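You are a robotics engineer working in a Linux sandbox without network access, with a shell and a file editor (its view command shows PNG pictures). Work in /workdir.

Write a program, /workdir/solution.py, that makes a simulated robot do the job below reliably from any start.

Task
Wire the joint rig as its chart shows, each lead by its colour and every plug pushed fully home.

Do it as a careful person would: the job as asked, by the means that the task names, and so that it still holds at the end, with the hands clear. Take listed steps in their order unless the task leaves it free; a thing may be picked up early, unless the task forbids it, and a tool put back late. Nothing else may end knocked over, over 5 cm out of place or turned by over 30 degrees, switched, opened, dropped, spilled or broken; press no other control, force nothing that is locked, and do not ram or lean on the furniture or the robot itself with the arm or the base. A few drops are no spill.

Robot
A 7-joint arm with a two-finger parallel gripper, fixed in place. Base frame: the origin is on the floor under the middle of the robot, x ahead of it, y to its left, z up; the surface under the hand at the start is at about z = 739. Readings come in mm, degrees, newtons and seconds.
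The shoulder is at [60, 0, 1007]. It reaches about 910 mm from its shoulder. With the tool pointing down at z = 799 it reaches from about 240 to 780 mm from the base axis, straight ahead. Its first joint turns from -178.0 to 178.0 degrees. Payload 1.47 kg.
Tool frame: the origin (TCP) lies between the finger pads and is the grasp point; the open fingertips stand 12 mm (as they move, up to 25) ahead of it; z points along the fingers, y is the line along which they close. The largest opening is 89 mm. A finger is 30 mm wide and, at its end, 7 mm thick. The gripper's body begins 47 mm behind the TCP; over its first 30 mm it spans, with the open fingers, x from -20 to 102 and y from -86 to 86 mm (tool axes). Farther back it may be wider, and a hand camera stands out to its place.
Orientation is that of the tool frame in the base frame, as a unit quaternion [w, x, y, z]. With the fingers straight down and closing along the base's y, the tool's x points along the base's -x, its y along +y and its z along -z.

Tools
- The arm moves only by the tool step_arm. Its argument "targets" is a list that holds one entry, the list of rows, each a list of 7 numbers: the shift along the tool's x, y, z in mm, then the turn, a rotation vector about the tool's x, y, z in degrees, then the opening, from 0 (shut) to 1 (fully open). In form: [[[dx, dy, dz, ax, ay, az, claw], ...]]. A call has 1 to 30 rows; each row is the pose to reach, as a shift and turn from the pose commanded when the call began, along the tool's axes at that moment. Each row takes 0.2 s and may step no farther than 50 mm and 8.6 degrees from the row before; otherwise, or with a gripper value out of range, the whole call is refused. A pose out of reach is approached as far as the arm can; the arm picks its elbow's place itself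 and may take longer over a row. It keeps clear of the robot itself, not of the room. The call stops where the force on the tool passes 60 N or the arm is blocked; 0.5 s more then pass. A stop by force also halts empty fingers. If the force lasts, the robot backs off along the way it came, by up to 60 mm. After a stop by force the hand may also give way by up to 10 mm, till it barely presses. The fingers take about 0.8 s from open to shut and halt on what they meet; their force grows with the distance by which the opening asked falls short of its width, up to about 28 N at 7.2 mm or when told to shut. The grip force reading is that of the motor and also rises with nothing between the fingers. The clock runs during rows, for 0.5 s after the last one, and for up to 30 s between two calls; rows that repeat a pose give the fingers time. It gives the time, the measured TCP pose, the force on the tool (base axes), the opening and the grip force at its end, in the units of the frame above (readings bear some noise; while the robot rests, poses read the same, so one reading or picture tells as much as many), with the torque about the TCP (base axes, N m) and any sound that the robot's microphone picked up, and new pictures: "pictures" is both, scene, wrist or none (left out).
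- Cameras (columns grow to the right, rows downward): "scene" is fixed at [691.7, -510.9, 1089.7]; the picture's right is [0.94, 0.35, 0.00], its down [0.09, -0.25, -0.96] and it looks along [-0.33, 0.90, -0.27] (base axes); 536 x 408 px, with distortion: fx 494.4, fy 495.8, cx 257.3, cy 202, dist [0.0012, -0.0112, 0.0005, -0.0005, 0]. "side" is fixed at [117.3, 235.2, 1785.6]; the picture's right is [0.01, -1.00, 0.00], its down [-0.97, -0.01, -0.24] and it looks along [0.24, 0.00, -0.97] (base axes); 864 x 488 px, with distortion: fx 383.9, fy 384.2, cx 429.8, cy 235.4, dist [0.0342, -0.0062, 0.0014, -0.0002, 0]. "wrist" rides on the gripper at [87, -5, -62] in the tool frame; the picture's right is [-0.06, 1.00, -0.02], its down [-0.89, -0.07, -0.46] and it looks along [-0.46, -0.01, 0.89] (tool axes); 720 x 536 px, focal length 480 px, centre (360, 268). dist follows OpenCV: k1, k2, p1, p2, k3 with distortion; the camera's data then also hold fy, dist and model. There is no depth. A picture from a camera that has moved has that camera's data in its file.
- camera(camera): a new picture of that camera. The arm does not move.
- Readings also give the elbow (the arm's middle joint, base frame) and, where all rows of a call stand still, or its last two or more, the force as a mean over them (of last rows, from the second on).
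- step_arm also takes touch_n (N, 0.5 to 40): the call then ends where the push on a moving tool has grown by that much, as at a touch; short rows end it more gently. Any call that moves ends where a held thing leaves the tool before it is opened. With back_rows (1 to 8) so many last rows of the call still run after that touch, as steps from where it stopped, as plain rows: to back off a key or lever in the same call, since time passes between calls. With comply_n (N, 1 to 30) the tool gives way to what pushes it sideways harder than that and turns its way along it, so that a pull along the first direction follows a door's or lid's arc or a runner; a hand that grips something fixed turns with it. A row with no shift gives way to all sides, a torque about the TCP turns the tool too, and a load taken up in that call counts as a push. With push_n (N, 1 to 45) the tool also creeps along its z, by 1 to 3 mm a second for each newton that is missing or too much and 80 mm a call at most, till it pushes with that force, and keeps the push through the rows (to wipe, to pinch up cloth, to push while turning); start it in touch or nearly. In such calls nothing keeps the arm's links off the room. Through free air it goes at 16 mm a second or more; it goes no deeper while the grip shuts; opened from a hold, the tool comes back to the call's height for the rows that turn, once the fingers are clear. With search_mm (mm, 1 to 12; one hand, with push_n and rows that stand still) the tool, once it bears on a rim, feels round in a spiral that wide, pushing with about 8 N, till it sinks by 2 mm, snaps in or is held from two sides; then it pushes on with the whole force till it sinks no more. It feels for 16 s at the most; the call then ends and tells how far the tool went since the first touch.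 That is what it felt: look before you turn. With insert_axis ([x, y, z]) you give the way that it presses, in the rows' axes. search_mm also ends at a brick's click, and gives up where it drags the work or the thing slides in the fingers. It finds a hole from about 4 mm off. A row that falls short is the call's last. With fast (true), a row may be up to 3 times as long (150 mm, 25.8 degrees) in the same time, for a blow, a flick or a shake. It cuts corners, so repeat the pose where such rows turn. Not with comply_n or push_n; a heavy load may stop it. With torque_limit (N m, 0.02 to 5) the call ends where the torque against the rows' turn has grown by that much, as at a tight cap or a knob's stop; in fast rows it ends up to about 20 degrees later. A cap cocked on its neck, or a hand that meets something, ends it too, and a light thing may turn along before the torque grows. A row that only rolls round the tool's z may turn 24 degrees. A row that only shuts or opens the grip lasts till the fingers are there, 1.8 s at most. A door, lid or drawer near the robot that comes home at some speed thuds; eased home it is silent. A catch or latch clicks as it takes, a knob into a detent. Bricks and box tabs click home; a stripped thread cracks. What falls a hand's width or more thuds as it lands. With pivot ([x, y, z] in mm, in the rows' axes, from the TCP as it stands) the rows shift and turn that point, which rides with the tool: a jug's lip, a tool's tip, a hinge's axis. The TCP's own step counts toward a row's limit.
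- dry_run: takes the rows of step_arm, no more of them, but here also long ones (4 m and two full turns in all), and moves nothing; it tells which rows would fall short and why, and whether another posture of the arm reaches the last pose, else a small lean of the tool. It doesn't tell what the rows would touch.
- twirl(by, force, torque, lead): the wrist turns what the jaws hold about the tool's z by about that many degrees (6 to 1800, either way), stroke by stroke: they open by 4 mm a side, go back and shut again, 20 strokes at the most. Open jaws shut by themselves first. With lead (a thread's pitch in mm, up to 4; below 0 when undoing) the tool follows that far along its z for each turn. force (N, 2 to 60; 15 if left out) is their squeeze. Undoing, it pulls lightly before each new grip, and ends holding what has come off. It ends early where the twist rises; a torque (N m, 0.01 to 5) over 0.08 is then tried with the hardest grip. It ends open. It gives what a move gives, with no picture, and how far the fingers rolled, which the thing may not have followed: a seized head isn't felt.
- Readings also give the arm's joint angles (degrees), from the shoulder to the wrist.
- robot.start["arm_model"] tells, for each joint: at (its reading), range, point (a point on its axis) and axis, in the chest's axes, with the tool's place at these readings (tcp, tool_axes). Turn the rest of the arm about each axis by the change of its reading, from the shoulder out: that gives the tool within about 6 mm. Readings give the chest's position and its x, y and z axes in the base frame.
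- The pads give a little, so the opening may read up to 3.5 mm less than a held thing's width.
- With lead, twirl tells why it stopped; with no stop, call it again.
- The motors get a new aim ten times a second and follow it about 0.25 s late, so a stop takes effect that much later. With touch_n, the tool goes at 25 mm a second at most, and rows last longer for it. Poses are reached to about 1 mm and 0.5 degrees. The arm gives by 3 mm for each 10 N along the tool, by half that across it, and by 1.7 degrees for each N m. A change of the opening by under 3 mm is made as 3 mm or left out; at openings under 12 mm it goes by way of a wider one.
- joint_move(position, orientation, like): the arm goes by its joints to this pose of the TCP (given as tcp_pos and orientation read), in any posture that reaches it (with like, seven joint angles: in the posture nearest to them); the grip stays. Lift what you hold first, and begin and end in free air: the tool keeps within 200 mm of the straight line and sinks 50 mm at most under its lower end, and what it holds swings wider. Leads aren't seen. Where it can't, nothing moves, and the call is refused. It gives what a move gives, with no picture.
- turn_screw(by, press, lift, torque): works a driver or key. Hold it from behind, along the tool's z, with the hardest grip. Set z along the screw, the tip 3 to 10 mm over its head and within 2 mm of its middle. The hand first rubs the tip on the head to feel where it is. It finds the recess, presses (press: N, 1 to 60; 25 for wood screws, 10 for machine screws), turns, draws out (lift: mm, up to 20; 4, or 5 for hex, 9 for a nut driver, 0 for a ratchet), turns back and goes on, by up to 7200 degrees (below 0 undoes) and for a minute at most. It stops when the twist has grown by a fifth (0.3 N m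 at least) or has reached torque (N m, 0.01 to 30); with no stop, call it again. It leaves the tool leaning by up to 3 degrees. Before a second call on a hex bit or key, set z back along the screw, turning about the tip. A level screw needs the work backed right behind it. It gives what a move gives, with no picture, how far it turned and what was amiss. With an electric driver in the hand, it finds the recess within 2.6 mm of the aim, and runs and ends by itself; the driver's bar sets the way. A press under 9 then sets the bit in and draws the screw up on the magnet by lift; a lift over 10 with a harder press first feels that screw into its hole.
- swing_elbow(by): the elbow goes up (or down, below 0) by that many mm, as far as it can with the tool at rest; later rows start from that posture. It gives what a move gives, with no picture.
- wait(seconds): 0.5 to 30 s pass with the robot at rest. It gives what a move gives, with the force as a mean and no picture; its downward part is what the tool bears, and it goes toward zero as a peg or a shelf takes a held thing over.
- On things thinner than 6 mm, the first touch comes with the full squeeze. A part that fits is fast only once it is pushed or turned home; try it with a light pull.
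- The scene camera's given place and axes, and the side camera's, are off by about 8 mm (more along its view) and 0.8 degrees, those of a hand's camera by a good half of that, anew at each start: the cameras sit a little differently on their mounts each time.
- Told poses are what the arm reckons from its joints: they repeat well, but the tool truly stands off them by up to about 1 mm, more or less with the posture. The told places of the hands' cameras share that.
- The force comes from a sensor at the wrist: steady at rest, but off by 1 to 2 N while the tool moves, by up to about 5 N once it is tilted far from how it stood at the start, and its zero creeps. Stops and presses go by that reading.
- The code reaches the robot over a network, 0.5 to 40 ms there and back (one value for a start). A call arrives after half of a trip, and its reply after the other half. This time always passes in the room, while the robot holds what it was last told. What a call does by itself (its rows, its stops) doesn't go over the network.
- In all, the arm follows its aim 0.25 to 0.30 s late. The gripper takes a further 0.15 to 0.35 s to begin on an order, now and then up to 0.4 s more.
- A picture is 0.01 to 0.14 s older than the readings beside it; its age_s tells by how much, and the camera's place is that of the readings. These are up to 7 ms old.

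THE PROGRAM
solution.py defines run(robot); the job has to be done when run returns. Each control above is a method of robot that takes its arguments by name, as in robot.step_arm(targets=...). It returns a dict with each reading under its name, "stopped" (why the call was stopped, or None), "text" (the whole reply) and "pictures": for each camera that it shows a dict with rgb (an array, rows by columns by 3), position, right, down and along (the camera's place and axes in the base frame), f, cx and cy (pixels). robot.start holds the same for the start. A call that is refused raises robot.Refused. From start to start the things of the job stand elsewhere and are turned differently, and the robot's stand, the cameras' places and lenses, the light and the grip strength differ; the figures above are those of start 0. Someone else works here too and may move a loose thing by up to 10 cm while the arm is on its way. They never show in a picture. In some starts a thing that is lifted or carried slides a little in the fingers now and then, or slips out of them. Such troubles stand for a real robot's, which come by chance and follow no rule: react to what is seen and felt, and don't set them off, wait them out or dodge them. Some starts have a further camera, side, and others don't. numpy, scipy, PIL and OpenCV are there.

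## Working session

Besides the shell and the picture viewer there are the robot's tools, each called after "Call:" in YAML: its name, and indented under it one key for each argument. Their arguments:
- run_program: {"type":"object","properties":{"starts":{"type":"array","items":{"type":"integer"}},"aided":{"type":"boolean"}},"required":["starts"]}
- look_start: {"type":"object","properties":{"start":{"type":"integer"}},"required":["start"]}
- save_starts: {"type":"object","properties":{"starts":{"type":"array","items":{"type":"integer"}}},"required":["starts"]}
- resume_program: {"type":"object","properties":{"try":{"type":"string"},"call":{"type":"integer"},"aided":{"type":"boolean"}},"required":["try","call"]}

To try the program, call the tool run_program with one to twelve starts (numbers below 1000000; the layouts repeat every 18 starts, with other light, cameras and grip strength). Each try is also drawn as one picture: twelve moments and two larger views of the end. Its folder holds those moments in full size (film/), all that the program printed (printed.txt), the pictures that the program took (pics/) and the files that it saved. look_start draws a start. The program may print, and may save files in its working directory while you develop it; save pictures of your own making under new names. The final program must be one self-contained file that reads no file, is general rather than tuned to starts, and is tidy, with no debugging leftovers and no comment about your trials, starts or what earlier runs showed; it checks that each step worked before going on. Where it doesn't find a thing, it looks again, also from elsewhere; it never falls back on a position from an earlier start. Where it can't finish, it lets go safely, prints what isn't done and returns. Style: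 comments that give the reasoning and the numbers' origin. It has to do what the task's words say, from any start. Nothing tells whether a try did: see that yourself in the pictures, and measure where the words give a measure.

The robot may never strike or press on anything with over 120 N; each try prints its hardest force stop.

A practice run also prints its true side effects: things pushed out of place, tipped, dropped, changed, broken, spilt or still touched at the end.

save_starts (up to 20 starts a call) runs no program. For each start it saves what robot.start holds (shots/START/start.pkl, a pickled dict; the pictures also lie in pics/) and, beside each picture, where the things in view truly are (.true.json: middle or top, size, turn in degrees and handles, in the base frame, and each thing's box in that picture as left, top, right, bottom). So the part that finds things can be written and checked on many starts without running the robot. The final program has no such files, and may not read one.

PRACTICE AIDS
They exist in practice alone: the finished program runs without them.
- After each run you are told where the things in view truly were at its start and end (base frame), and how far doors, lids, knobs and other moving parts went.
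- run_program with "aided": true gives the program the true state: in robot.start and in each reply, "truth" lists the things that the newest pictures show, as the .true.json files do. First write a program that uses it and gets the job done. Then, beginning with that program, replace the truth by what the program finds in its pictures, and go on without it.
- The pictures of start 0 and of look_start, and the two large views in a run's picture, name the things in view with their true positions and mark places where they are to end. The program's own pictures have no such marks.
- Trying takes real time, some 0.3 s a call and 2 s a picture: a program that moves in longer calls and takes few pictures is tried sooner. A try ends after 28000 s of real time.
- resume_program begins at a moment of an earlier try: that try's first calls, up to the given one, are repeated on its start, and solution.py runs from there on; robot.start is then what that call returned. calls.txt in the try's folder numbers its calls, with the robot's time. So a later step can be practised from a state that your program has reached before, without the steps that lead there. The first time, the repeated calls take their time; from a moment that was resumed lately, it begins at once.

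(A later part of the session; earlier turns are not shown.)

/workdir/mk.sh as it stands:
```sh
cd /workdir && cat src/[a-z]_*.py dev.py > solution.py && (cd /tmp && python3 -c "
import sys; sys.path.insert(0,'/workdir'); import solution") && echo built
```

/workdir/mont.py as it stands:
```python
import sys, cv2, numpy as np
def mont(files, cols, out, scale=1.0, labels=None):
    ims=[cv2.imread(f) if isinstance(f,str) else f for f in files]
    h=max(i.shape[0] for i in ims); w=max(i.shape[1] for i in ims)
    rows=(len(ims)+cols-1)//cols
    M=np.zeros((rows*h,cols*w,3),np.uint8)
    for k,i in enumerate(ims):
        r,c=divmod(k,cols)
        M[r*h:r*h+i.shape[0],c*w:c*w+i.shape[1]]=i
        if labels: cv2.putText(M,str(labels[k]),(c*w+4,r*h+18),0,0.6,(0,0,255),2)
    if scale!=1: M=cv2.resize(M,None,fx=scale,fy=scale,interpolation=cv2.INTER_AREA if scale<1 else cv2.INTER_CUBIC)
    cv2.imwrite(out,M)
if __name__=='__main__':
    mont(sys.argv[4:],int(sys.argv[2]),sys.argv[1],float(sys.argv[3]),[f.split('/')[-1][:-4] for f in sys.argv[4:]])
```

```bash
cd /workdir && cat kit.py; echo ------; cat t12.py; echo -----; cat mkres.py; echo -----; cat dump.py; echo; echo ------; diff <(cat src/[a-z]_*.py dev.py) solution.py | tail -70
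```

```text
import pickle, cv2, numpy as np, glob, os
np.set_printoptions(precision=2, suppress=True, linewidth=200)
def build(*parts):
    g = {'__name__': 'kit'}
    src = ''.join(open(p).read() for p in (parts or sorted(glob.glob('/workdir/src/[a-y]_*.py'))))
    open('/tmp/built.py','w').write(src)
    exec(compile(src, '/tmp/built.py', 'exec'), g)
    return g
def load(run):
    return pickle.load(open(f'/workdir/runs/{run}/log.pkl', 'rb'))
def pic(reply):
    p = dict(reply['pictures']['wrist']); p['rgb'] = cv2.imdecode(np.frombuffer(p['rgb'], np.uint8), cv2.IMREAD_UNCHANGED); return p
def shots(log):
    """(index, picture, reply, tag)"""
    out = []
    for i, (n, kw, r) in enumerate(log):
        if n != 'note' and r.get('pictures', {}).get('wrist'):
            tag = log[i + 1][1] if i + 1 < len(log) and log[i + 1][0] == 'note' else None
            out.append((i, pic(r), r, tag))
    return out
def notes(log, tag):
    return [d for n, t, d in log if n == 'note' and t == tag]
DATA = ['012_start8','012_start17'] + [f'013_start{n}' for n in (3,4,5,12,15,21,56,60006)]
def true_plugs(truth, origin, axes):
    """(colour, centre of whole, heading mod 180, tilt)"""
    out = []
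    for t in truth:
        if t['name'].endswith('plug'):
            out.append((t['name'].split()[0], (np.array(t['centre']) - origin) @ axes, (t['yaw'] + 90 - np.degrees(np.arctan2(axes[1, 0], axes[0, 0])) + 90) % 360 - 90, t.get('tilt'), t['size'][2]))
    return out
def sights_of(G, run, tags=None):
    from scipy.spatial.transform import Rotation
    log=load(run); mount,origin,axes,marks=notes(log,'rig')[0]
    for i,p,r,tag in shots(log):
        if tags and tag not in tags and i not in tags: continue
        v=G['View'](p); v.place(mount,origin,axes)
        tp=(np.array(r['tcp_pos'])-origin)@axes; tR=axes.T@Rotation.from_quat(np.roll(r['orientation'],-1)).as_matrix()
        solids=[tp+G['block'](*b)@tR.T for b in G['hand_parts'](r['gripper_width'])[:6]]+[G['block']((x-50,x+50),(-1,110),(0,142)) for x in marks if abs(x-v.p[0])<600]
        s=G['Sight'](v,solids); s.tp,s.tR,s.tag,s.i=tp,tR,tag,i
        s.T=[(c,at-(L-32)/2*G['ahead'](h),h) for c,at,h,_,L in true_plugs(r.get('truth') or [],origin,axes)]
        yield s
WIRING={0:'black',2:'black',1:'yellow',3:'yellow',5:'blue',6:'blue',7:'orange',8:'orange',9:'green',10:'green'}
def surveys(G, run, every=1):
    """(call, [sights], seated, truth plugs, sockets) for each survey of a logged run"""
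    from scipy.spatial.transform import Rotation
    log=load(run); mount,origin,axes,marks=notes(log,'rig')[0]; sockets=np.array([[x,0,40] for x in sorted(marks)])
    n=0; seated=set(); pics=[]; k=None; count=0
    for name,kw,r in log[1:]:
        if name!='note':
            n+=1
            if 'snap' in str(r.get('heard')): seated.add(k)
            if r.get('pictures',{}).get('wrist'): pics.append(r)
        elif kw=='choice': k=r[1]
        elif kw=='resumed': seated=set(r[0]); n=r[1]
        elif kw=='survey':
            count+=1
            if (count-1)%every: continue
            out=[]; T={}
            for r in pics[-4:]:
                v=G['View'](pic(r)); v.place(mount,origin,axes)
                tp=(np.array(r['tcp_pos'])-origin)@axes; tR=axes.T@Rotation.from_quat(np.roll(r['orientation'],-1)).as_matrix()
                solids=[tp+G['block'](*b)@tR.T for b in G['hand_parts'](r['gripper_width'])[:6]]+[G['block']((x-50,x+50),(-1,110),(0,142)) for x in marks if abs(x-v.p[0])<600]
                s=G['Sight'](v,solids); s.solids=solids; out.append(s)
                for c,at,h,tl,L in true_plugs(r.get('truth') or [],origin,axes): T[c,tuple((at/8).round())]=(c,at,h,L)
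            yield n,out,set(seated),list(T.values()),sockets
def offline_job(G, run, call=None):
    """A Job that has just done the survey that ended at (or first after) that call."""
    class Rb: pass
    log=load(run); rb=Rb(); rb.start=dict(log[0][2])
    if 'wrist' not in rb.start['pictures']: rb.start['pictures']=next(r for n,k,r in log if n=='camera')['pictures']
    job=G['Job'](rb); rig=job.rig
    rig.mount,rig.origin,rig.axes,rig.marks=notes(log,'rig')[0]; job.arm.set_frame(rig.origin,rig.axes); job.wiring=dict(WIRING)
    if run in DATA: reps=[s[2] for s in shots(log) if s[3]=='survey']
    else:
        n=0; pics=[]; k=None
        for name,kw,r in log[1:]:
            if name!='note':
                n+=1
                if 'snap' in str(r.get('heard')): job.seated.add(k)
                if r.get('pictures',{}).get('wrist'): pics.append(r)
            elif kw=='choice': k=r[1]
            elif kw=='resumed': job.seated=set(r[0]); n=r[1]
            elif kw=='survey' and n>=(call or 0): break
        reps=pics[-4:]
    it=iter(reps)
    def look_at(*a):
        rep=next(it); job.arm.reading=rep; job.arm.p,job.arm.R=job.arm.measured(); v=G['View'](pic(rep)); rig.place(v); return v
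    job.look_at=look_at
    return job, job.survey(False)
def top_view(job, loose=(), label='', u=(-150,1000)):
    x0=job.rig.sockets[0,0]+u[0]
    g=np.stack(np.meshgrid(x0+np.arange(0,u[1]-u[0],1.),np.arange(20,-320.,-1),3),-1)[:,:,0]
    ims=np.array([s.view.sample(s.view.rgb,g) for s in job.overview])
    w=np.array([np.abs(g[...,0]-s.view.meet(s.view.centre,np.zeros(3),np.array([0,0,1.]))[0])+999*(i.sum(-1)==0) for s,i in zip(job.overview,ims)])
    im=np.take_along_axis(ims,w.argmin(0)[None,...,None],0)[0][...,::-1].copy()
    P=lambda a:(int(a[0]-x0),int(20-a[1]))
    for p in loose:
        cv2.arrowedLine(im,P(p.centre),P(p.carry(np.array([30,0,0.]))),(0,0,255),1)
        for st in loose[p].cable(p):
            cv2.circle(im,P(st.at),5 if st.under else 0,(255,0,255) if st.under else (255,255,255),1 if st.under else 2)
    cv2.putText(im,label,(5,330),0,0.6,(0,0,255),2)
    return im
def before_notes(G, run, tag):
    """(call, note data, Sight of the last picture before that note, sockets, reply)"""
    from scipy.spatial.transform import Rotation
    log=load(run); mount,origin,axes,marks=notes(log,'rig')[0]; sockets=np.array([[x,0,40] for x in sorted(marks)]); n=0; last=[]
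    def sight(r):
        v=G['View'](pic(r)); v.place(mount,origin,axes)
        tp=(np.array(r['tcp_pos'])-origin)@axes; tR=axes.T@Rotation.from_quat(np.roll(r['orientation'],-1)).as_matrix()
        solids=[tp+G['block'](*b)@tR.T for b in G['hand_parts'](r['gripper_width'])[:6]]+[G['block']((x-50,x+50),(-1,110),(0,142)) for x in marks if abs(x-v.p[0])<600]
        s=G['Sight'](v,solids); s.T=true_plugs(r.get('truth') or [],origin,axes); return s
    for name,kw,r in log[1:]:
        if name!='note':
            n+=1
            if r.get('pictures',{}).get('wrist'): last=last[-1:]+[r]
        elif kw=='resumed': n=r[1]
        elif kw==tag:
            s=sight(last[-1]); s.previous=lambda l=last[0]:sight(l)
            yield n,r,s,sockets
------
from kit import *
from mont import mont
import sys
G=build(); globals().update({k:G[k] for k in('X','Y','Z','BODY','PIN')})
ims=[]
for run in sys.argv[1:]:
    out=[]
    for n,(k,g),s,so in before_notes(G,run,'gap'):
        c=WIRING[k]; g=s.gap(c,so[k]); out.append('%d:%s'%(k,g if g is None else round(float(g),1)))
        gaps=np.arange(-45,30,0.5); edge=so[k]-(32-0.9)*Y-7.1*Z
        pr=edge-gaps[:,None,None]*Y+np.arange(-20,20,0.5)[:,None]*X
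        a=s.view.sample(s.view.rgb,pr)[...,::-1].copy(); b=s.view.sample(s.strengths[c]*s.seen,pr); b=cv2.cvtColor((b*60).clip(0,255).astype(np.uint8),cv2.COLOR_GRAY2BGR)
        a[90,::3]=(0,0,255); ims.append(np.hstack([a,b]))
    print(run,*out)
if os.path.exists('v/a.png'): os.remove('v/a.png')
mont(ims,10,'v/a.png',1.15)
-----
"""mkres.py RUN CALL [codefile]: build solution.py that takes up an earlier try at that call."""
import sys, subprocess
from kit import *
run, call = sys.argv[1], int(sys.argv[2])
code = open(sys.argv[3]).read() if len(sys.argv) > 3 else 'job.run()\nnote("end", None, job)\n'
log = load(run); mount, origin, axes, marks = notes(log, 'rig')[0]
n = 0; seated = set(); k = None
for name, kw, r in log[1:]:
    if name == 'note':
        if kw == 'choice': k = r[1]
        if kw == 'resumed': seated = set(r[0]); n = r[1]
        continue
    n += 1
    if n > call: break
    if 'snap' in str(r.get('heard')): seated.add(k)
subprocess.run('sh mk.sh', shell=True)
open('solution.py', 'a').write(f'''
def _run(robot):
    SPY.n = {call}; note('resumed', ({sorted(seated)}, {call}))
    robot.start['pictures'] = robot.camera(camera='wrist')['pictures']
    job = Job(robot); rig = job.rig; arm = job.arm
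    rig.mount, rig.origin, rig.axes, rig.marks = np.array({mount.tolist()}), np.array({origin.tolist()}), np.array({axes.tolist()}), {list(map(float, marks))}
    rig.scatter = 0; arm.set_frame(rig.origin, rig.axes)
    note('rig', (rig.mount, rig.origin, rig.axes, rig.marks), job)
    job.wiring = {{0: 'black', 2: 'black', 1: 'yellow', 3: 'yellow', 5: 'blue', 6: 'blue', 7: 'orange', 8: 'orange', 9: 'green', 10: 'green'}}
    job.seated = set({sorted(seated)})
    job.find_rig = job.find_wiring = lambda: None
    if robot.start['grasp_force'] > 10: arm.opening = 0
''' + ''.join('    ' + l + '\n' for l in code.splitlines()))
print('seated', sorted(seated))
-----
import sys
from kit import *
from scipy.spatial.transform import Rotation
run=sys.argv[1]; a,b=int(sys.argv[2]),int(sys.argv[3]); full=len(sys.argv)>4
log=load(run); mount,origin,axes,marks=notes(log,'rig')[0]
n=0
for name,kw,r in log[1:]:
    if name=='note':
        if kw=='resumed': n=r[1]
        continue
    n+=1
    if a<=n<=b:
        if 'refused' in r: print(n,name,'REFUSED',kw); continue
        p=(np.array(r['tcp_pos'])-origin)@axes-[min(marks),0,0]; R=axes.T@Rotation.from_quat(np.roll(r['orientation'],-1)).as_matrix()
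        o={k:v for k,v in kw.items() if k not in('targets','position','orientation','like','insert_axis')}
        print(n,'%.0fs'%r['time'],name[:4],len(kw['targets'][0]) if 'targets' in kw else '',o,'p',p.round(1),'h%.0f'%np.degrees(np.arctan2(-R[1,0],-R[0,0])),'F',(np.array(r['contact_force'])@axes).round(1),'w%.1f'%r['gripper_width'],r.get('heard') or '',(str(r['stopped'])[:300 if full else 50] if r['stopped'] else ''))
        if full and 'push_n' in kw: print('     ',r['text'][:600].replace('\n',' | '))

------
1339a1340,1367
> 
> def _run(robot):
>     SPY.n = 400; note('resumed', ([0, 2, 3, 6, 7, 8, 9, 10], 400))
>     robot.start['pictures'] = robot.camera(camera='wrist')['pictures']
>     job = Job(robot); rig = job.rig; arm = job.arm
>     rig.mount, rig.origin, rig.axes, rig.marks = np.array([-1.0509053788953877, 0.5607886958521561, -5.9719625526569295, -0.3259590097364512, 0.24607959497888612, 0.27117880598289973]), np.array([663.6108667838539, 58.98916828577346, 742.3911934817992]), np.array([[0.07992573549302191, 0.9968008210299085, 0.0], [-0.9968008210299089, 0.0799257354930219, 0.0], [0.0, 0.0, 0.9999999999999999]]), [259.0729926628655, 205.0108327694661, 123.97320151591397, 69.99567476983246, -11.064859955313487, -65.00820006227593, -145.0760044675926, -197.00845063646128, -249.02658870789185, -301.01676656588927, -383.06490150883434, -483.0496705805812]
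>     rig.scatter = 0; arm.set_frame(rig.origin, rig.axes)
>     note('rig', (rig.mount, rig.origin, rig.axes, rig.marks), job)
>     job.wiring = {0: 'black', 2: 'black', 1: 'yellow', 3: 'yellow', 5: 'blue', 6: 'blue', 7: 'orange', 8: 'orange', 9: 'green', 10: 'green'}
>     job.seated = set([0, 2, 3, 6, 7, 8, 9, 10])
>     job.find_rig = job.find_wiring = lambda: None
>     if robot.start['grasp_force'] > 10: arm.opening = 0
>     K=5;OPEN=10
>     R=arm.R; so=rig.sockets[K]; arm.opening=OPEN; F0=arm.force
>     def st(tag):
>         at,ax=arm.measured(); print(tag,(at+TIP*ax[:,2]-so).round(1),arm.force.round(1),turn_between(R,ax).round(1),arm.width,arm.reading.get('heard') or '',str(arm.reading['stopped'] or '')[:30])
>     def tr():
>         r=robot.camera(camera='wrist')
>         for t in r['truth']:
>             c=(np.array(t.get('centre',[0,0,0]))-rig.origin)@rig.axes-so
>             if 'plug' in t['name'] and np.linalg.norm(c)<40: print('  truth',c.round(1),t['yaw'],t['tilt'],t['foot_top_z'])
>     tr()
>     arm.jaws(20); arm.line(arm.p+7*Z); arm.jaws(10)
>     arm.creep(arm.p+25*Y,speed=8); st('touch')
>     for d in range(0,40,2):
>         arm.send([np.r_[(2*Y+0.4*(arm.force-F0)*[1,0,1])@R,0,0,0]]*2); st('cmd %d'%d)
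>         if arm.force[1]<-30 or job.snapped(): break
>     tr()
```

```bash
cd /workdir && sh mk.sh && python3 t12.py 017_start3 017_start8
```

```text
built
017_start3 0:None 1:-0.2 2:-1.8 3:-0.5 5:-0.5 6:-0.2 7:0.0 8:0.0 9:-0.5 10:-0.2
017_start8 0:None 1:0.0 2:None 3:0.0 5:-0.2 6:-0.5 7:0.0 8:0.2 9:-0.2 10:-0.5
```

View /workdir/v/a.png

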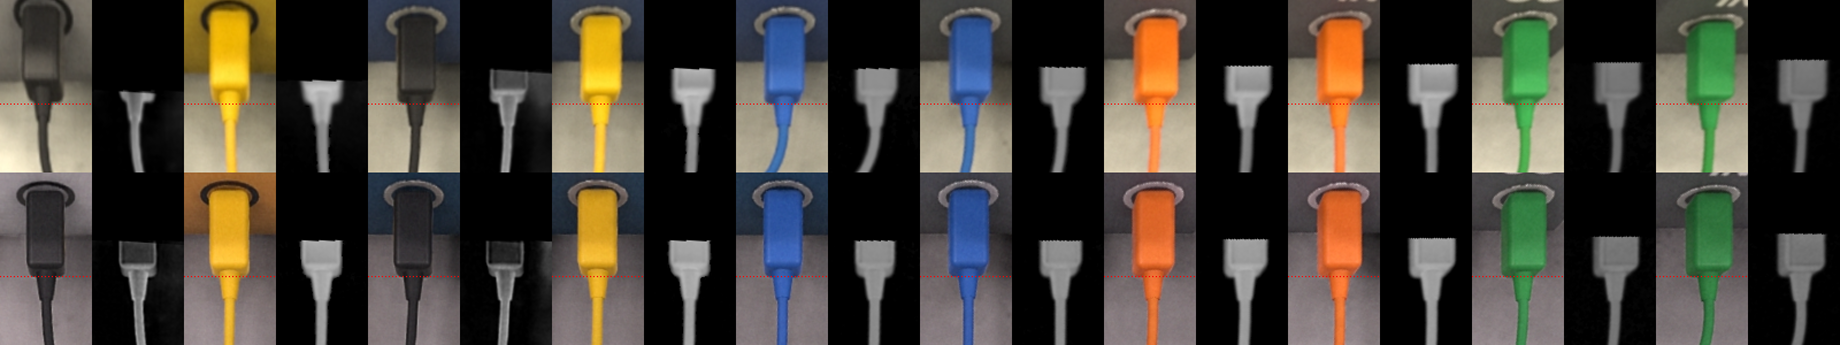

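```bash
cd /workdir && ls runs | tail -12; for r in runs/018* runs/019*; do echo $r; cat $r/printed.txt | cut -c1-140 | head -50; done; grep -h "press" runs/017*/trace.txt | cut -c1-130
```

```text
013_start56
013_start60006
014_start3
014_start8
015_start3
016_start3
017_start16
017_start3
017_start6
017_start8
018_start6
019_start6
runs/018_start6
touch [ -0.1 -52.3  -9.8] [ 0.7 -0.4 -0.1] [-0.   0.5  0. ] 10.1  stopped in row 7: the force on
cmd 0 [ -0.1 -52.   -9.8] [ 0.4 -3.5 -0.4] [ 0.2  0.2 -0. ] 10.1  
cmd 2 [ -0.2 -51.3 -10. ] [ 0.4 -5.8 -0.3] [ 0.2  0.5 -0. ] 10.1  
cmd 4 [ -0.1 -50.4 -10.1] [ 0.7 -7.9 -0.3] [ 0.2  0.7 -0.1] 10.1  
cmd 6 [ -0.2 -50.2 -10.3] [  0.7 -11.8   1.2] [ 0.2  0.8 -0.1] 10.1  
cmd 8 [ -0.6 -48.  -11.3] [  0.6 -11.3   0.4] [ 0.2  0.9 -0.1] 10.1  
cmd 10 [ -0.6 -47.9 -11.3] [  1.2 -16.1   2. ] [ 0.3  1.3 -0.1] 10.1  
cmd 12 [ -0.5 -47.9 -11.2] [  1.  -20.    2.1] [ 0.3  1.6 -0.1] 10.1  
cmd 14 [ -0.5 -47.8 -11.2] [  0.6 -22.1   3.2] [ 0.3  1.6 -0.2] 10.1  
cmd 16 [ -0.4 -47.9 -11.2] [  1.4 -26.7   4.2] [ 0.3  2.1 -0.1] 10.1  
cmd 18 [ -0.4 -47.8 -11.2] [  0.8 -30.1   3.9] [ 0.4  2.3 -0.3] 10.1  
cmd 20 [ -0.5 -47.8 -11.1] [  1.6 -35.    6.3] [ 0.3  2.7 -0.1] 10.1  
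cmd 22 [ -0.5 -47.8 -10.9] [  1.6 -37.4   4.6] [ 0.3  3.1 -0.2] 10.1  
cmd 24 [ -0.6 -47.7 -10.6] [  1.3 -41.3   4.7] [ 0.3  3.3 -0.2] 10.1  
cmd 26 [ -0.5 -47.7 -10.5] [  1.9 -45.    4.9] [ 0.3  3.8 -0.2] 10.1  
cmd 28 [ -0.5 -47.6 -10.4] [  1.6 -46.3   4.3] [ 0.3  3.9 -0.2] 10.1  
cmd 30 [ -0.6 -47.2 -10.4] [  0.9 -49.9   4.1] [ 0.3  4.3 -0.2] 10.1  
real 19 s, cpu 0 s, calls 418
runs/019_start6
  truth [ -0.6 -15.   -0.4] -86.0 93 [773.0, 791.0]
touch [ -0.6 -52.7  -2.1] [0.1 0.3 0.2] [0. 0. 0.] 10.1  stopped in row 6: the force on
cmd 0 [ -0.3 -52.5  -2.6] [-0.5 -3.2  0.9] [-0.   0.2  0. ] 10.1  
cmd 2 [ -0.3 -52.5  -2.7] [ 0.1 -5.7  1.1] [ 0.1  0.6 -0. ] 10.1  
cmd 4 [ -0.4 -50.8  -2.5] [ 0.3 -7.9  0.6] [0.1 0.7 0.1] 10.1  
cmd 6 [ -0.3 -50.2  -2.5] [  0.4 -11.3   2.1] [-0.   0.9  0. ] 10.1  
cmd 8 [  0.1 -46.6  -1.7] [ 0.1 -6.7  0.2] [-0.   0.7  0. ] 10.4 snap 
  truth [-0.1 -9.  -0.4] -85.0 91 [774.0, 791.0]
real 12 s, cpu 0 s, calls 412
 114   228s   press 20 (0.5 0.8 0.3) F (1.0 -2.8 0.6) snap w15.9 stopped
 138   288s   press 20 (0.3 0.1 -0.2) F (0.4 -0.3 -0.5) snap w15.9 stopped
 168   361s   press 20 (0.2 -0.1 0.5) F (0.6 -1.0 0.3) snap w15.9 stopped
 195   425s   press 20 (0.1 -1.3 -0.8) F (-0.3 -0.6 1.4) snap w15.9 stopped
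 242   544s   press 20 (-0.5 -4.9 -1.1) F (0.7 -1.8 1.9) None w15.9 stopped
 246   551s   press 30 (-0.7 -4.3 -0.8) F (3.9 -2.7 3.0) None w15.9 stopped
 251   564s   press 40 (-1.9 -25.8 -8.1) F (1.5 -4.5 5.0) None w10.5 stopped
 276   627s   press 20 (0.4 -8.3 -1.0) F (0.1 3.6 -3.3) None w15.9 stopped
 280   634s   press 30 (0.2 -7.9 -0.8) F (-0.9 -3.0 0.6) None w15.9 stopped
 285   645s   press 40 (0.3 -28.7 -8.7) F (-0.5 -2.4 1.3) None w9.9 stopped
 311   713s   press 20 (0.0 -3.4 -0.0) F (-1.5 0.9 -0.4) None w15.9 stopped
 315   721s   press 30 (0.2 -0.3 0.2) F (-1.9 -2.0 1.1) snap w15.9 stopped
 338   779s   press 20 (-0.0 0.0 0.3) F (-0.0 1.3 -0.1) snap w15.9 stopped
 391   893s   press 20 (-0.2 -3.7 0.2) F (-0.7 -1.1 0.3) None w15.9 stopped
 395   901s   press 30 (-0.3 0.1 -0.0) F (0.6 -2.9 1.8) snap w15.9 stopped
 419   952s   press 20 (0.1 -4.6 -0.1) F (-0.2 -1.2 1.5) None w15.9 stopped
 423   961s   press 30 (-0.1 -0.2 -0.3) F (0.7 -1.3 2.4) snap w15.9 stopped
 679  1437s   press 20 (0.2 -4.8 0.6) F (-0.5 -3.0 2.7) None w15.9 stopped
 683  1444s   press 30 (0.3 -4.5 0.8) F (-0.0 -2.5 1.7) None w15.9 stopped
 688  1456s   press 40 (-0.5 -26.6 -5.5) F (0.1 -5.1 4.2) None w9.9 stopped
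  51    88s   press 20 (-0.2 0.6 -0.2) F (-0.1 -1.3 -0.8) snap w16.0 stopped
  78   142s   press 20 (-0.6 -3.3 0.2) F (1.3 -2.3 1.7) None w16.0 stopped
  82   149s   press 30 (-0.6 0.4 0.2) F (1.1 -0.6 0.1) snap w16.0 stopped
 106   202s   press 20 (-0.7 0.7 0.4) F (-0.2 -2.1 1.4) snap w16.0 stopped
 131   263s   press 20 (-0.0 0.7 -0.1) F (0.0 -1.3 -0.5) snap w16.0 stopped
 207   444s   press 20 (0.5 -3.9 0.1) F (-0.1 0.7 0.0) None w16.0 stopped
 211   452s   press 30 (0.5 0.7 -0.6) F (-0.8 -2.5 0.2) snap w16.0 stopped
 236   512s   press 20 (0.2 -4.6 -0.3) F (-0.2 -1.1 -0.7) None w16.0 stopped
 240   520s   press 30 (0.3 0.2 -1.0) F (-0.2 -2.3 -1.0) snap w16.0 stopped
 267   587s   press 20 (0.1 -0.0 -0.0) F (-0.5 -3.7 3.1) snap w16.0 stopped
 292   652s   press 20 (-0.4 0.5 -0.0) F (0.4 0.6 -0.6) snap w16.0 stopped
 316   708s   press 20 (-0.1 0.2 0.1) F (0.4 0.1 -1.0) snap w16.0 stopped
 340   765s   press 20 (-0.3 1.1 0.3) F (-0.3 -2.8 1.2) snap w16.0 stopped
  48    96s   press 20 (-0.7 2.8 -0.3) F (6.0 -17.1 3.4) snap w16.0 
  74   154s   press 20 (-0.2 2.2 -1.0) F (2.7 -16.4 5.0) snap w16.0 
 164   350s   press 20 (-0.2 3.5 -1.4) F (-1.4 -15.9 4.5) snap w16.0 
 189   408s   press 20 (-0.2 3.3 -1.5) F (1.2 -16.3 4.9) snap w16.0 
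 216   474s   press 20 (0.2 3.1 -0.9) F (-1.6 -16.0 5.6) snap w16.0 
 252   559s   press 20 (-0.3 2.7 -1.2) F (2.3 -15.8 4.8) snap w16.0 
 285   635s   press 20 (0.1 3.3 -1.1) F (-0.2 -15.9 4.8) snap w16.0 
 347   765s   press 20 (-0.1 2.9 -0.5) F (4.1 -15.7 5.1) snap w16.0 
 392   870s   press 20 (-0.2 1.2 -3.9) F (1.3 -16.3 2.1) None w16.0 
 396   879s   press 30 (-0.3 9.4 -1.5) F (0.6 -4.8 1.6) None w16.0 stopped
 401   891s   press 40 (-0.6 -26.6 -8.1) F (0.3 -1.7 -1.1) None w10.1 stopped
  47    90s   press 20 (-0.8 0.6 0.6) F (-0.6 -0.7 -0.1) snap w15.9 stopped
  72   145s   press 20 (-0.6 -0.1 0.1) F (-0.8 -1.5 -0.2) snap w15.9 stopped
 118   243s   press 20 (1.8 -13.1 -0.5) F (-0.2 -0.2 -0.2) None w15.9 stopped
 121   249s   press -4 (-0.4 0.1 1.1) F (-1.0 -1.7 -1.1) snap w15.9 stopped
 145   302s   press 20 (-0.8 0.2 0.4) F (-0.0 -0.9 -0.2) snap w15.9 stopped
 170   359s   press 20 (-0.7 0.5 0.4) F (-0.3 -0.7 -0.2) snap w15.9 stopped
 247   533s   press 20 (-0.2 -0.1 -0.0) F (0.2 -1.0 -0.4) snap w15.9 stopped
 271   589s   press 20 (-0.2 -0.4 -0.1) F (-0.4 -0.3 0.0) snap w15.9 stopped
 298   659s   press 20 (-0.4 0.0 0.3) F (-0.0 -0.4 -0.3) snap w15.9 stopped
 323   724s   press 20 (1.3 -12.2 -1.4) F (0.4 -0.7 -0.5) None w15.9 stopped
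 326   730s   press -4 (-0.5 0.7 1.0) F (0.0 -2.3 -1.0) snap w15.9 stopped
 374   833s   press 20 (-0.4 -3.2 0.8) F (-0.1 -2.5 1.4) None w15.9 stopped
 378   841s   press 30 (-0.9 1.1 1.6) F (1.2 -3.3 2.6) snap w15.9 stopped
```

```bash
cd /workdir && grep -vE "survey|hover|took w1[56].[09] dz0|press" runs/017_start16/trace.txt | cut -c1-150; cat t10.py; python3 t10.py 017_start16:0 017_start16:200 017_start16:345 017_start16:430
```

```text
  28    42s rig shoulder (387.0 -548.2 228.3) yaw 44 scatter 0.35
  49    75s choice orange (754.5 -140.6 8.0) h72 p-0 s1.73 c0.00 -> 8 PARK  total5.2 body38 h72 t8 o27 f1 side1 cost0.0 RELOCATE
  63   109s   set down [ 878. -132.   27.] h90
  75   134s choice orange (722.4 -102.6 8.0) h108 p-0 s1.73 c0.00 -> 7 PARK  total4.8 body38 h108 t8 o27 f1 side1 cost0.0 RELOCATE
  87   160s   set down [ 798. -132.   27.] h90
  99   185s choice green (460.1 -32.5 8.0) h112 p0 s1.74 c0.00 -> 10   total0.2 body38 h112 t8 o27 f1 side1 cost0.2 direct
 125   251s choice green (482.5 -85.7 8.0) h135 p-0 s1.72 c0.00 -> 9   total0.0 body38 h135 t8 o27 f1 side1 cost0.0 direct
 149   310s choice orange (797.3 -121.0 8.0) h87 p-0 s1.73 c0.00 -> 7   total0.0 body38 h87 t8 o27 f1 side1 cost0.0 direct
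 179   383s choice orange (745.1 -137.9 8.0) h33 p-0 s1.76 c0.00 -> 8   total0.0 body38 h33 t8 o27 f1 side1 cost0.0 direct
 208   451s choice blue (279.7 -108.3 8.0) h91 p-0 s1.74 c0.00 -> 6  BURIED159 total11.0 CABLE194 h268 t17 o18 f-1 side1 cost5.7 RELOCATE
 214   467s   took w3.3 dz0.0
 215   473s   drawn out [0. 0. 0.]
 217   481s   set down [ 372. -242.   28.] h75
 230   511s choice black (-29.4 -66.6 8.0) h82 p-0 s1.64 c0.00 -> 0   total0.0 body38 h82 t8 o27 f1 side-1 cost0.0 direct
 252   565s ## Trouble with the black lead: the plug went in, but did not snap home.
 263   590s choice blue (292.1 -113.4 8.0) h134 p-0 s1.72 c0.00 -> 6   total2.2 body38 h134 t8 o27 f1 side1 cost0.7 direct
 272   612s   took w15.9 dz1.3
 286   646s ## Trouble with the blue lead: the plug went in, but did not snap home.
 299   677s choice black (127.9 -103.0 8.0) h83 p-0 s1.66 c0.00 -> 2   total4.5 body38 h83 t8 o27 f1 side-1 cost0.0 direct
 326   742s choice blue (225.1 -118.7 8.0) h144 p-0 s1.75 c0.00 -> 5   total6.0 body38 h144 t8 o27 f1 side1 cost0.0 direct
 351   804s choice yellow (282.1 -57.0 8.0) h124 p-0 s1.68 c0.00 -> 1   total4.2 CABLE69 h103 t0 o18 f1 side-1 cost4.2 RELOCATE
 360   824s   took w3.3 dz0.0
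 364   840s   set down [  88. -141.   25.] h90
 378   865s choice yellow (253.9 -76.0 8.0) h72 p-0 s1.75 c0.00 -> 3   total1.5 body38 h72 t8 o27 f1 side-1 cost0.0 direct
 406   921s choice yellow (81.6 -84.6 8.0) h124 p-0 s1.76 c0.00 -> 1   total0.0 body38 h124 t8 o27 f1 side-1 cost0.0 direct
 466  1023s choice blue (418.6 -12.0 8.0) h90 p0 s1.32 c0.00 -> 6   total0.3 body38 h90 t16 o27 f1 side1 cost0.3 direct
 472  1042s ## Trouble with the blue lead: the blue plug is no longer where it was.
 523  1128s choice blue (421.9 -7.0 8.0) h90 p0 s1.37 c0.00 -> 6   total5.6 body42 h90 t16 o27 f1 side1 cost4.1 direct
 528  1151s ## Trouble with the blue lead: the blue plug is no longer where it was.
 579  1231s choice blue (422.7 -7.0 8.0) h90 p0 s1.37 c0.00 -> 6   total7.5 CABLE69 h87 t8 o18 f1 side1 cost4.5 RELOCATE
 587  1257s   took w15.6 dz0.9
 587  1257s ## Trouble with the blue lead: the fingers shut to 15.6 mm.
 641  1343s choice blue (424.8 -7.0 8.0) h90 p0 s1.36 c0.00 -> 6   total9.9 CABLE89 h87 t0 o18 f1 side1 cost5.4 RELOCATE
 649  1369s   took w2.7 dz1.1
 652  1376s   set down [ 382. -141.   26.] h90
 667  1406s choice blue (410.1 -76.6 8.0) h69 p-0 s1.75 c0.00 -> 6   total6.0 body38 h69 t8 o27 f1 side-1 cost0.0 direct
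 689  1457s ## Trouble with the blue lead: the plug went in, but did not snap home.
 734  1529s choice blue (419.7 -8.0 8.0) h90 p0 s1.32 c0.00 -> 6   total12.0 CABLE89 h87 t0 o18 f1 side1 cost4.5 RELOCATE
 734  1529s ## END seated [1, 2, 3, 5, 7, 8, 9, 10]
 734  1529s ## real 1208 s, cpu 129 s, calls 734
from kit import *
from mont import mont
import time,sys
G=build(*sorted(glob.glob('src/*.py'))); G['note']=lambda *a:None; globals().update(G)
ims=[]
for arg in sys.argv[1:]:
    run,_,call=arg.partition(':'); t=time.time()
    job,loose=offline_job(G,run,int(call or 0)); t1=time.time(); e=job.choose(loose)
    print(arg,len(loose),'%.1f %.1f'%(t1-t,time.time()-t1),e and (e.plug.colour,e.socket,e.parks,e.buried,round(e.cost,1),e.grasp.along,e.grasp.direct))
    print('   ',' '.join('%s%d%s:%.0f%s'%(x.plug.colour[:3],x.socket,'P'*bool(x.parks),x.cost,'/b%d'%b if (b:=job.buried(x.plug,loose[x.plug],x.aim)) else '') for x in sorted(job.errands(loose),key=lambda x:x.socket)))
    ims.append(top_view(job,loose,arg))
if os.path.exists('v/a.png'): os.remove('v/a.png')
mont(ims,2 if len(ims)>3 else 1,'v/a.png',0.8 if len(ims)>3 else 1)
017_start16:0 10 3.2 0.3 ('orange', 8, np.True_, np.float64(0.0), np.float64(5.2), np.float64(38.0), False)
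    bla0:15 yel1:17 bla2:19 yel3:18 blu5:19/b334 blu6:17/b159 ora7:19 ora7P:9 ora8:21 ora8P:5 gre9:21 gre10:19
017_start16:200 6 3.2 1.4 ('blue', 6, np.False_, np.float64(159.0), np.float64(11.0), np.float64(194.0), np.False_)
    bla0:15 yel1:17 bla2:19 yel3:18 blu5:4/b334 blu6:0/b159
017_start16:345 2 2.8 0.7 ('yellow', 1, np.False_, np.float64(0.0), np.float64(4.2), np.float64(69.0), np.False_)
    yel1:0 yel3:4
017_start16:430 0 1.6 0.0 None
    
```

View /workdir/v/a.png

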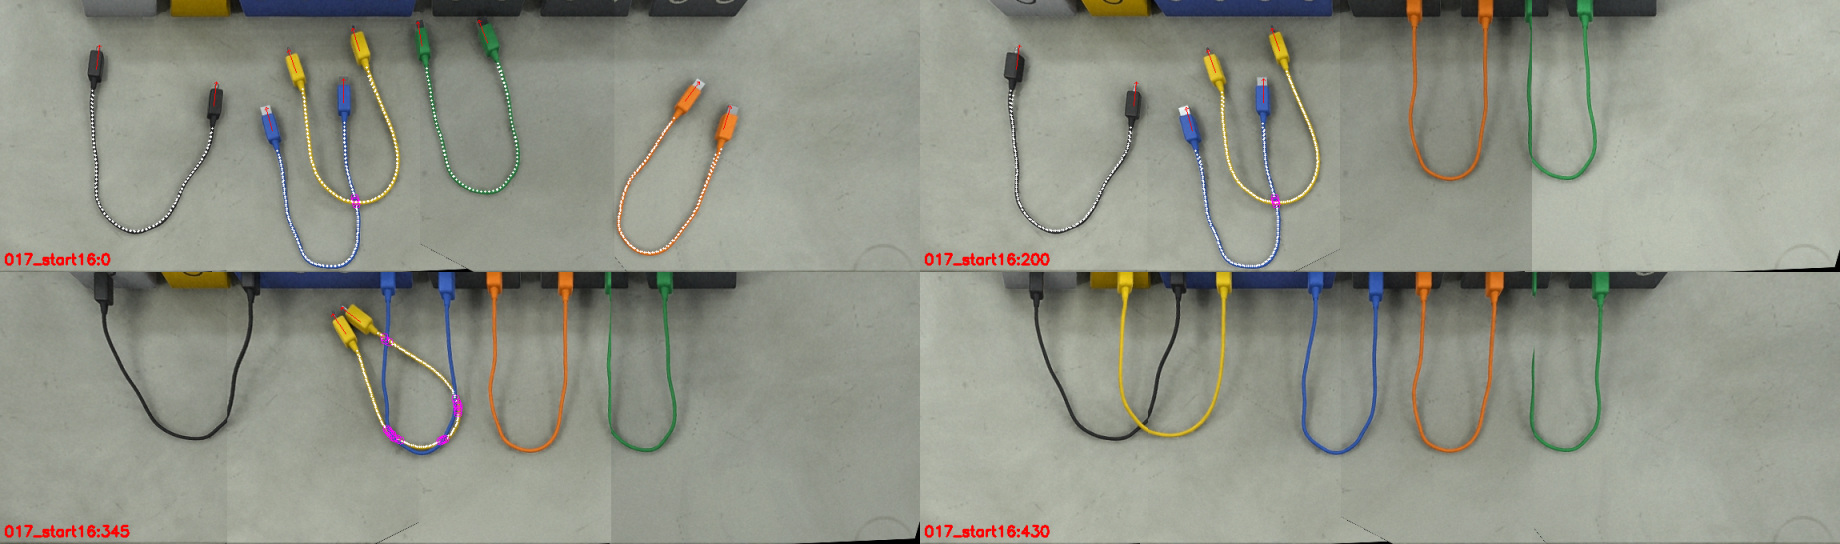

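```bash
cd /workdir && grep -vE "survey|hover|took w1[56].[09] dz0|press" runs/017_start6/trace.txt | cut -c1-150; python3 t10.py 017_start6:0 017_start6:220 017_start6:255 017_start6:290 017_start6:350 017_start6:405
```

```text
  24    37s rig shoulder (493.5 -606.2 224.7) yaw 5 scatter 0.32
  36    61s choice black (124.7 -87.5 8.0) h48 p-0 s1.69 c0.00 -> 0   total0.3 body38 h48 t16 o27 f1 side-1 cost0.3 direct
  60   119s choice black (162.2 -156.5 8.0) h14 p-0 s1.68 c0.00 -> 2   total5.0 body38 h14 t8 o27 f1 side-1 cost0.0 direct
  70   138s   took w16.0 dz1.1
  85   173s choice orange (775.6 -62.2 8.0) h102 p-0 s1.71 c0.00 -> 8 PARK  total5.0 body38 h102 t8 o27 f1 side1 cost0.0 RELOCATE
  97   203s   set down [ 878. -132.   28.] h90
 117   241s choice orange (685.2 -57.6 8.0) h90 p0 s1.70 c0.01 -> 7 PARK  total5.1 body38 h90 t8 o27 f1 side1 cost0.0 RELOCATE
 130   274s   set down [ 798. -132.   27.] h90
 149   310s choice green (500.6 -92.3 8.0) h59 p-0 s1.65 c0.00 -> 10   total0.0 body38 h59 t8 o27 f1 side-1 cost0.0 direct
 159   330s   took w16.0 dz1.0
 176   373s choice blue (299.2 -153.9 8.0) h119 p-0 s1.75 c0.00 -> 6   total0.0 body38 h119 t8 o27 f1 side-1 cost0.0 direct
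 202   433s choice green (454.8 -92.7 8.0) h141 p-0 s1.69 c0.00 -> 9   total0.0 body38 h141 t8 o27 f1 side1 cost0.0 direct
 234   507s choice orange (797.9 -122.7 8.0) h81 p-0 s1.72 c0.00 -> 7   total0.0 body38 h81 t8 o27 f1 side1 cost0.0 direct
 270   593s choice orange (763.4 -125.7 8.0) h44 p-0 s1.77 c0.00 -> 8   total0.0 body38 h44 t8 o27 f1 side-1 cost0.0 direct
 280   613s   took w16.0 dz1.0
 296   655s choice blue (228.5 -228.7 8.0) h172 p-0 s1.74 c0.00 -> 5  BURIED134 total9.0 CABLE189 h178 t0 o18 f1 side1 cost4.5 RELOCATE
 304   673s   took w3.6 dz1.5
 306   680s   drawn out [-20.   3. -19.]
 307   683s   SHORT (0.0 0.0 0.0) (0.0 0.0 0.0) [ 11.1  -2.5   0.6 139.5   0.   43.4 156.9]
 309   684s   set down [ 470. -249.   27.] h120
 314   698s hooked [ -20. -237.  144.] [-0.7  1.4 -0.5]
 331   729s choice yellow (298.8 -59.1 8.0) h129 p-0 s1.74 c0.00 -> 3   total0.0 body38 h129 t8 o27 f1 side-1 cost0.0 direct
 360   788s choice yellow (157.4 -98.3 8.0) h122 p-0 s1.72 c0.00 -> 1   total0.9 body38 h122 t8 o27 f1 side-1 cost0.9 direct
 369   806s ## Trouble with the yellow lead: something is under the fingers.
 380   833s choice blue (264.1 -148.8 8.0) h167 p-0 s1.71 c0.00 -> 5   total3.4 body35 h167 t8 o22 f1 side1 cost1.9 direct
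 402   892s ## Trouble with the blue lead: the plug went in, but did not snap home.
 423   933s choice yellow (153.7 -99.8 8.0) h125 p-0 s1.71 c0.00 -> 1   total5.7 body38 h125 t8 o27 f1 side-1 cost4.2 direct
 432   952s ## Trouble with the yellow lead: something is under the fingers.
 444   979s choice yellow (145.8 -96.5 8.0) h126 p-0 s1.71 c0.00 -> 1   total6.7 body38 h126 t8 o27 f1 side-1 cost3.7 direct
 453   997s ## Trouble with the yellow lead: something is under the fingers.
 465  1025s choice yellow (145.1 -96.0 8.0) h125 p-0 s1.76 c0.00 -> 1   total8.4 body35 h125 t8 o27 f1 side-1 cost3.9 direct
 474  1044s ## Trouble with the yellow lead: something is under the fingers.
 486  1071s choice yellow (143.8 -95.9 8.0) h126 p-0 s1.72 c0.00 -> 1   total11.4 CABLE119 h123 t0 o18 f1 side-1 cost5.4 RELOCATE
 494  1087s   took w3.6 dz1.3
 497  1096s   set down [ 100. -225.   26.] h90
 509  1123s choice yellow (76.9 -145.9 8.0) h128 p-0 s1.75 c0.00 -> 1   total7.7 body38 h128 t8 o27 f1 side-1 cost0.2 direct
 509  1123s ## END seated [0, 2, 3, 6, 7, 8, 9, 10]
 509  1123s ## real 927 s, cpu 69 s, calls 509
017_start6:0 10 3.3 0.4 ('black', 0, np.False_, np.float64(0.0), np.float64(0.3), np.float64(38.0), True)
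    bla0:0 yel1:17 bla2:2 yel3:17 blu5:20 blu6:17 ora7:19 ora7P:8 ora8:25 ora8P:5 gre9:25 gre10:19
017_start6:220 5 2.3 0.9 ('orange', 7, np.False_, np.float64(0.0), np.float64(0.0), np.float64(38.0), True)
    yel1:15 yel3:17 blu5:0/b129 ora7:0 ora8:6
017_start6:255 4 2.2 0.4 ('orange', 8, np.False_, np.float64(0.0), np.float64(0.0), np.float64(38.0), True)
    yel1:15 yel3:17 blu5:0/b129 ora8:0
017_start6:290 3 2.1 0.6 ('blue', 5, np.False_, np.float64(134.0), np.float64(9.0), np.float64(189.0), np.False_)
    yel1:15 yel3:17 blu5:0/b134
017_start6:350 2 2.0 0.9 ('yellow', 1, np.False_, np.float64(0.0), np.float64(0.9), np.float64(38.0), True)
    yel1:0 blu5:0
017_start6:405 1 2.8 0.4 ('yellow', 1, np.False_, np.float64(0.0), np.float64(1.2), np.float64(38.0), True)
    yel1:0
```

View /workdir/v/a.png

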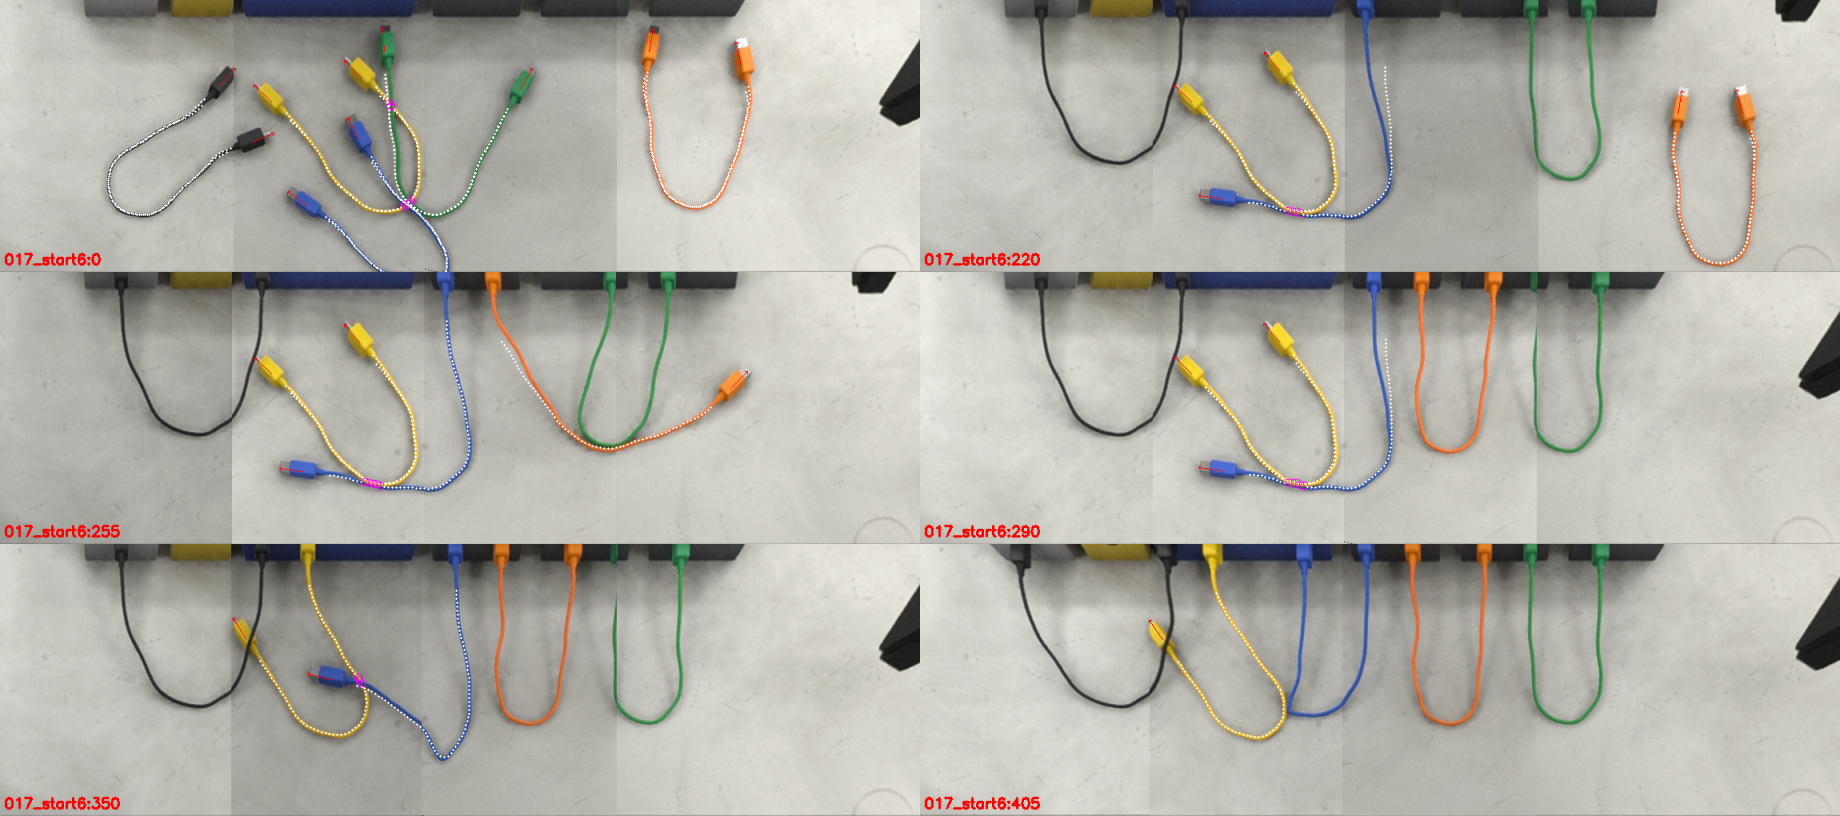

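```bash
cd /workdir && python3 dump.py 017_start6 304 317 f | cut -c1-330
```

```text
304 673s step 1 {} p [ 384.3 -250.2   26.7] h178 F [0.1 1.  0.2] w3.6  
305 677s step 17 {'touch_n': 5.0} p [ 439.  -252.1   81.1] h178 F [-0.2  1.2 -0.3] w3.6  
306 680s step 17 {'touch_n': 5.0} p [ 473.4 -250.7  116.7] h178 F [-1.   4.3 -1.2] w3.6  stopped in row 12: the force on the tool changed by as much as was asked; the commanded pose now lies on the row's line, as far along as the tool got
307 683s step 13 {'touch_n': 5.0} p [ 443.4 -205.   114.8] h120 F [0.  0.5 0.4] w3.6  
308 684s join  {} p [ 443.1 -202.9  116.8] h120 F [ 0.2  1.  -0.1] w3.6  
309 684s step 2 {'touch_n': 5.0} p [ 443.9 -203.4  121. ] h120 F [ 0.1  0.8 -0.3] w3.6  
310 690s step 29 {'touch_n': 3} p [ 464.6 -237.7   46.7] h120 F [-0.9  2.9  0.2] w3.6  stopped in row 24: the force on the tool changed by as much as was asked; the commanded pose now lies on the row's line, as far along as the tool got
311 691s step 2 {} p [ 464.  -238.    48.2] h120 F [-0.9  2.8  0.2] w3.6  
312 692s step 1 {} p [ 464.7 -238.4   47.8] h120 F [ 0.2  1.2 -0.1] w17.6  
313 696s step 17 {'touch_n': 5.0} p [ 463.4 -237.1  124.7] h120 F [-1.6  4.4 -1.8] w17.6  
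314 698s step 17 {'touch_n': 5.0} p [ 463.3 -237.2  143.5] h120 F [-0.5  2.5 -0.6] w17.6  stopped in row 6: the force on the tool changed by as much as was asked; the commanded pose now lies on the row's line, as far along as the tool got
315 700s step 8 {'touch_n': 5.0} p [ 451.  -213.8  131.9] h120 F [0.3 0.9 0.4] w17.6  
316 703s step 15 {'touch_n': 5.0} p [ 451.3 -212.9  199.3] h120 F [ 0.2  0.8 -0.4] w17.6  
317 706s join  {} p [ 708.5 -306.9  339.3] h90 F [ 0.5  0.7 -0.1] w17.6  
```

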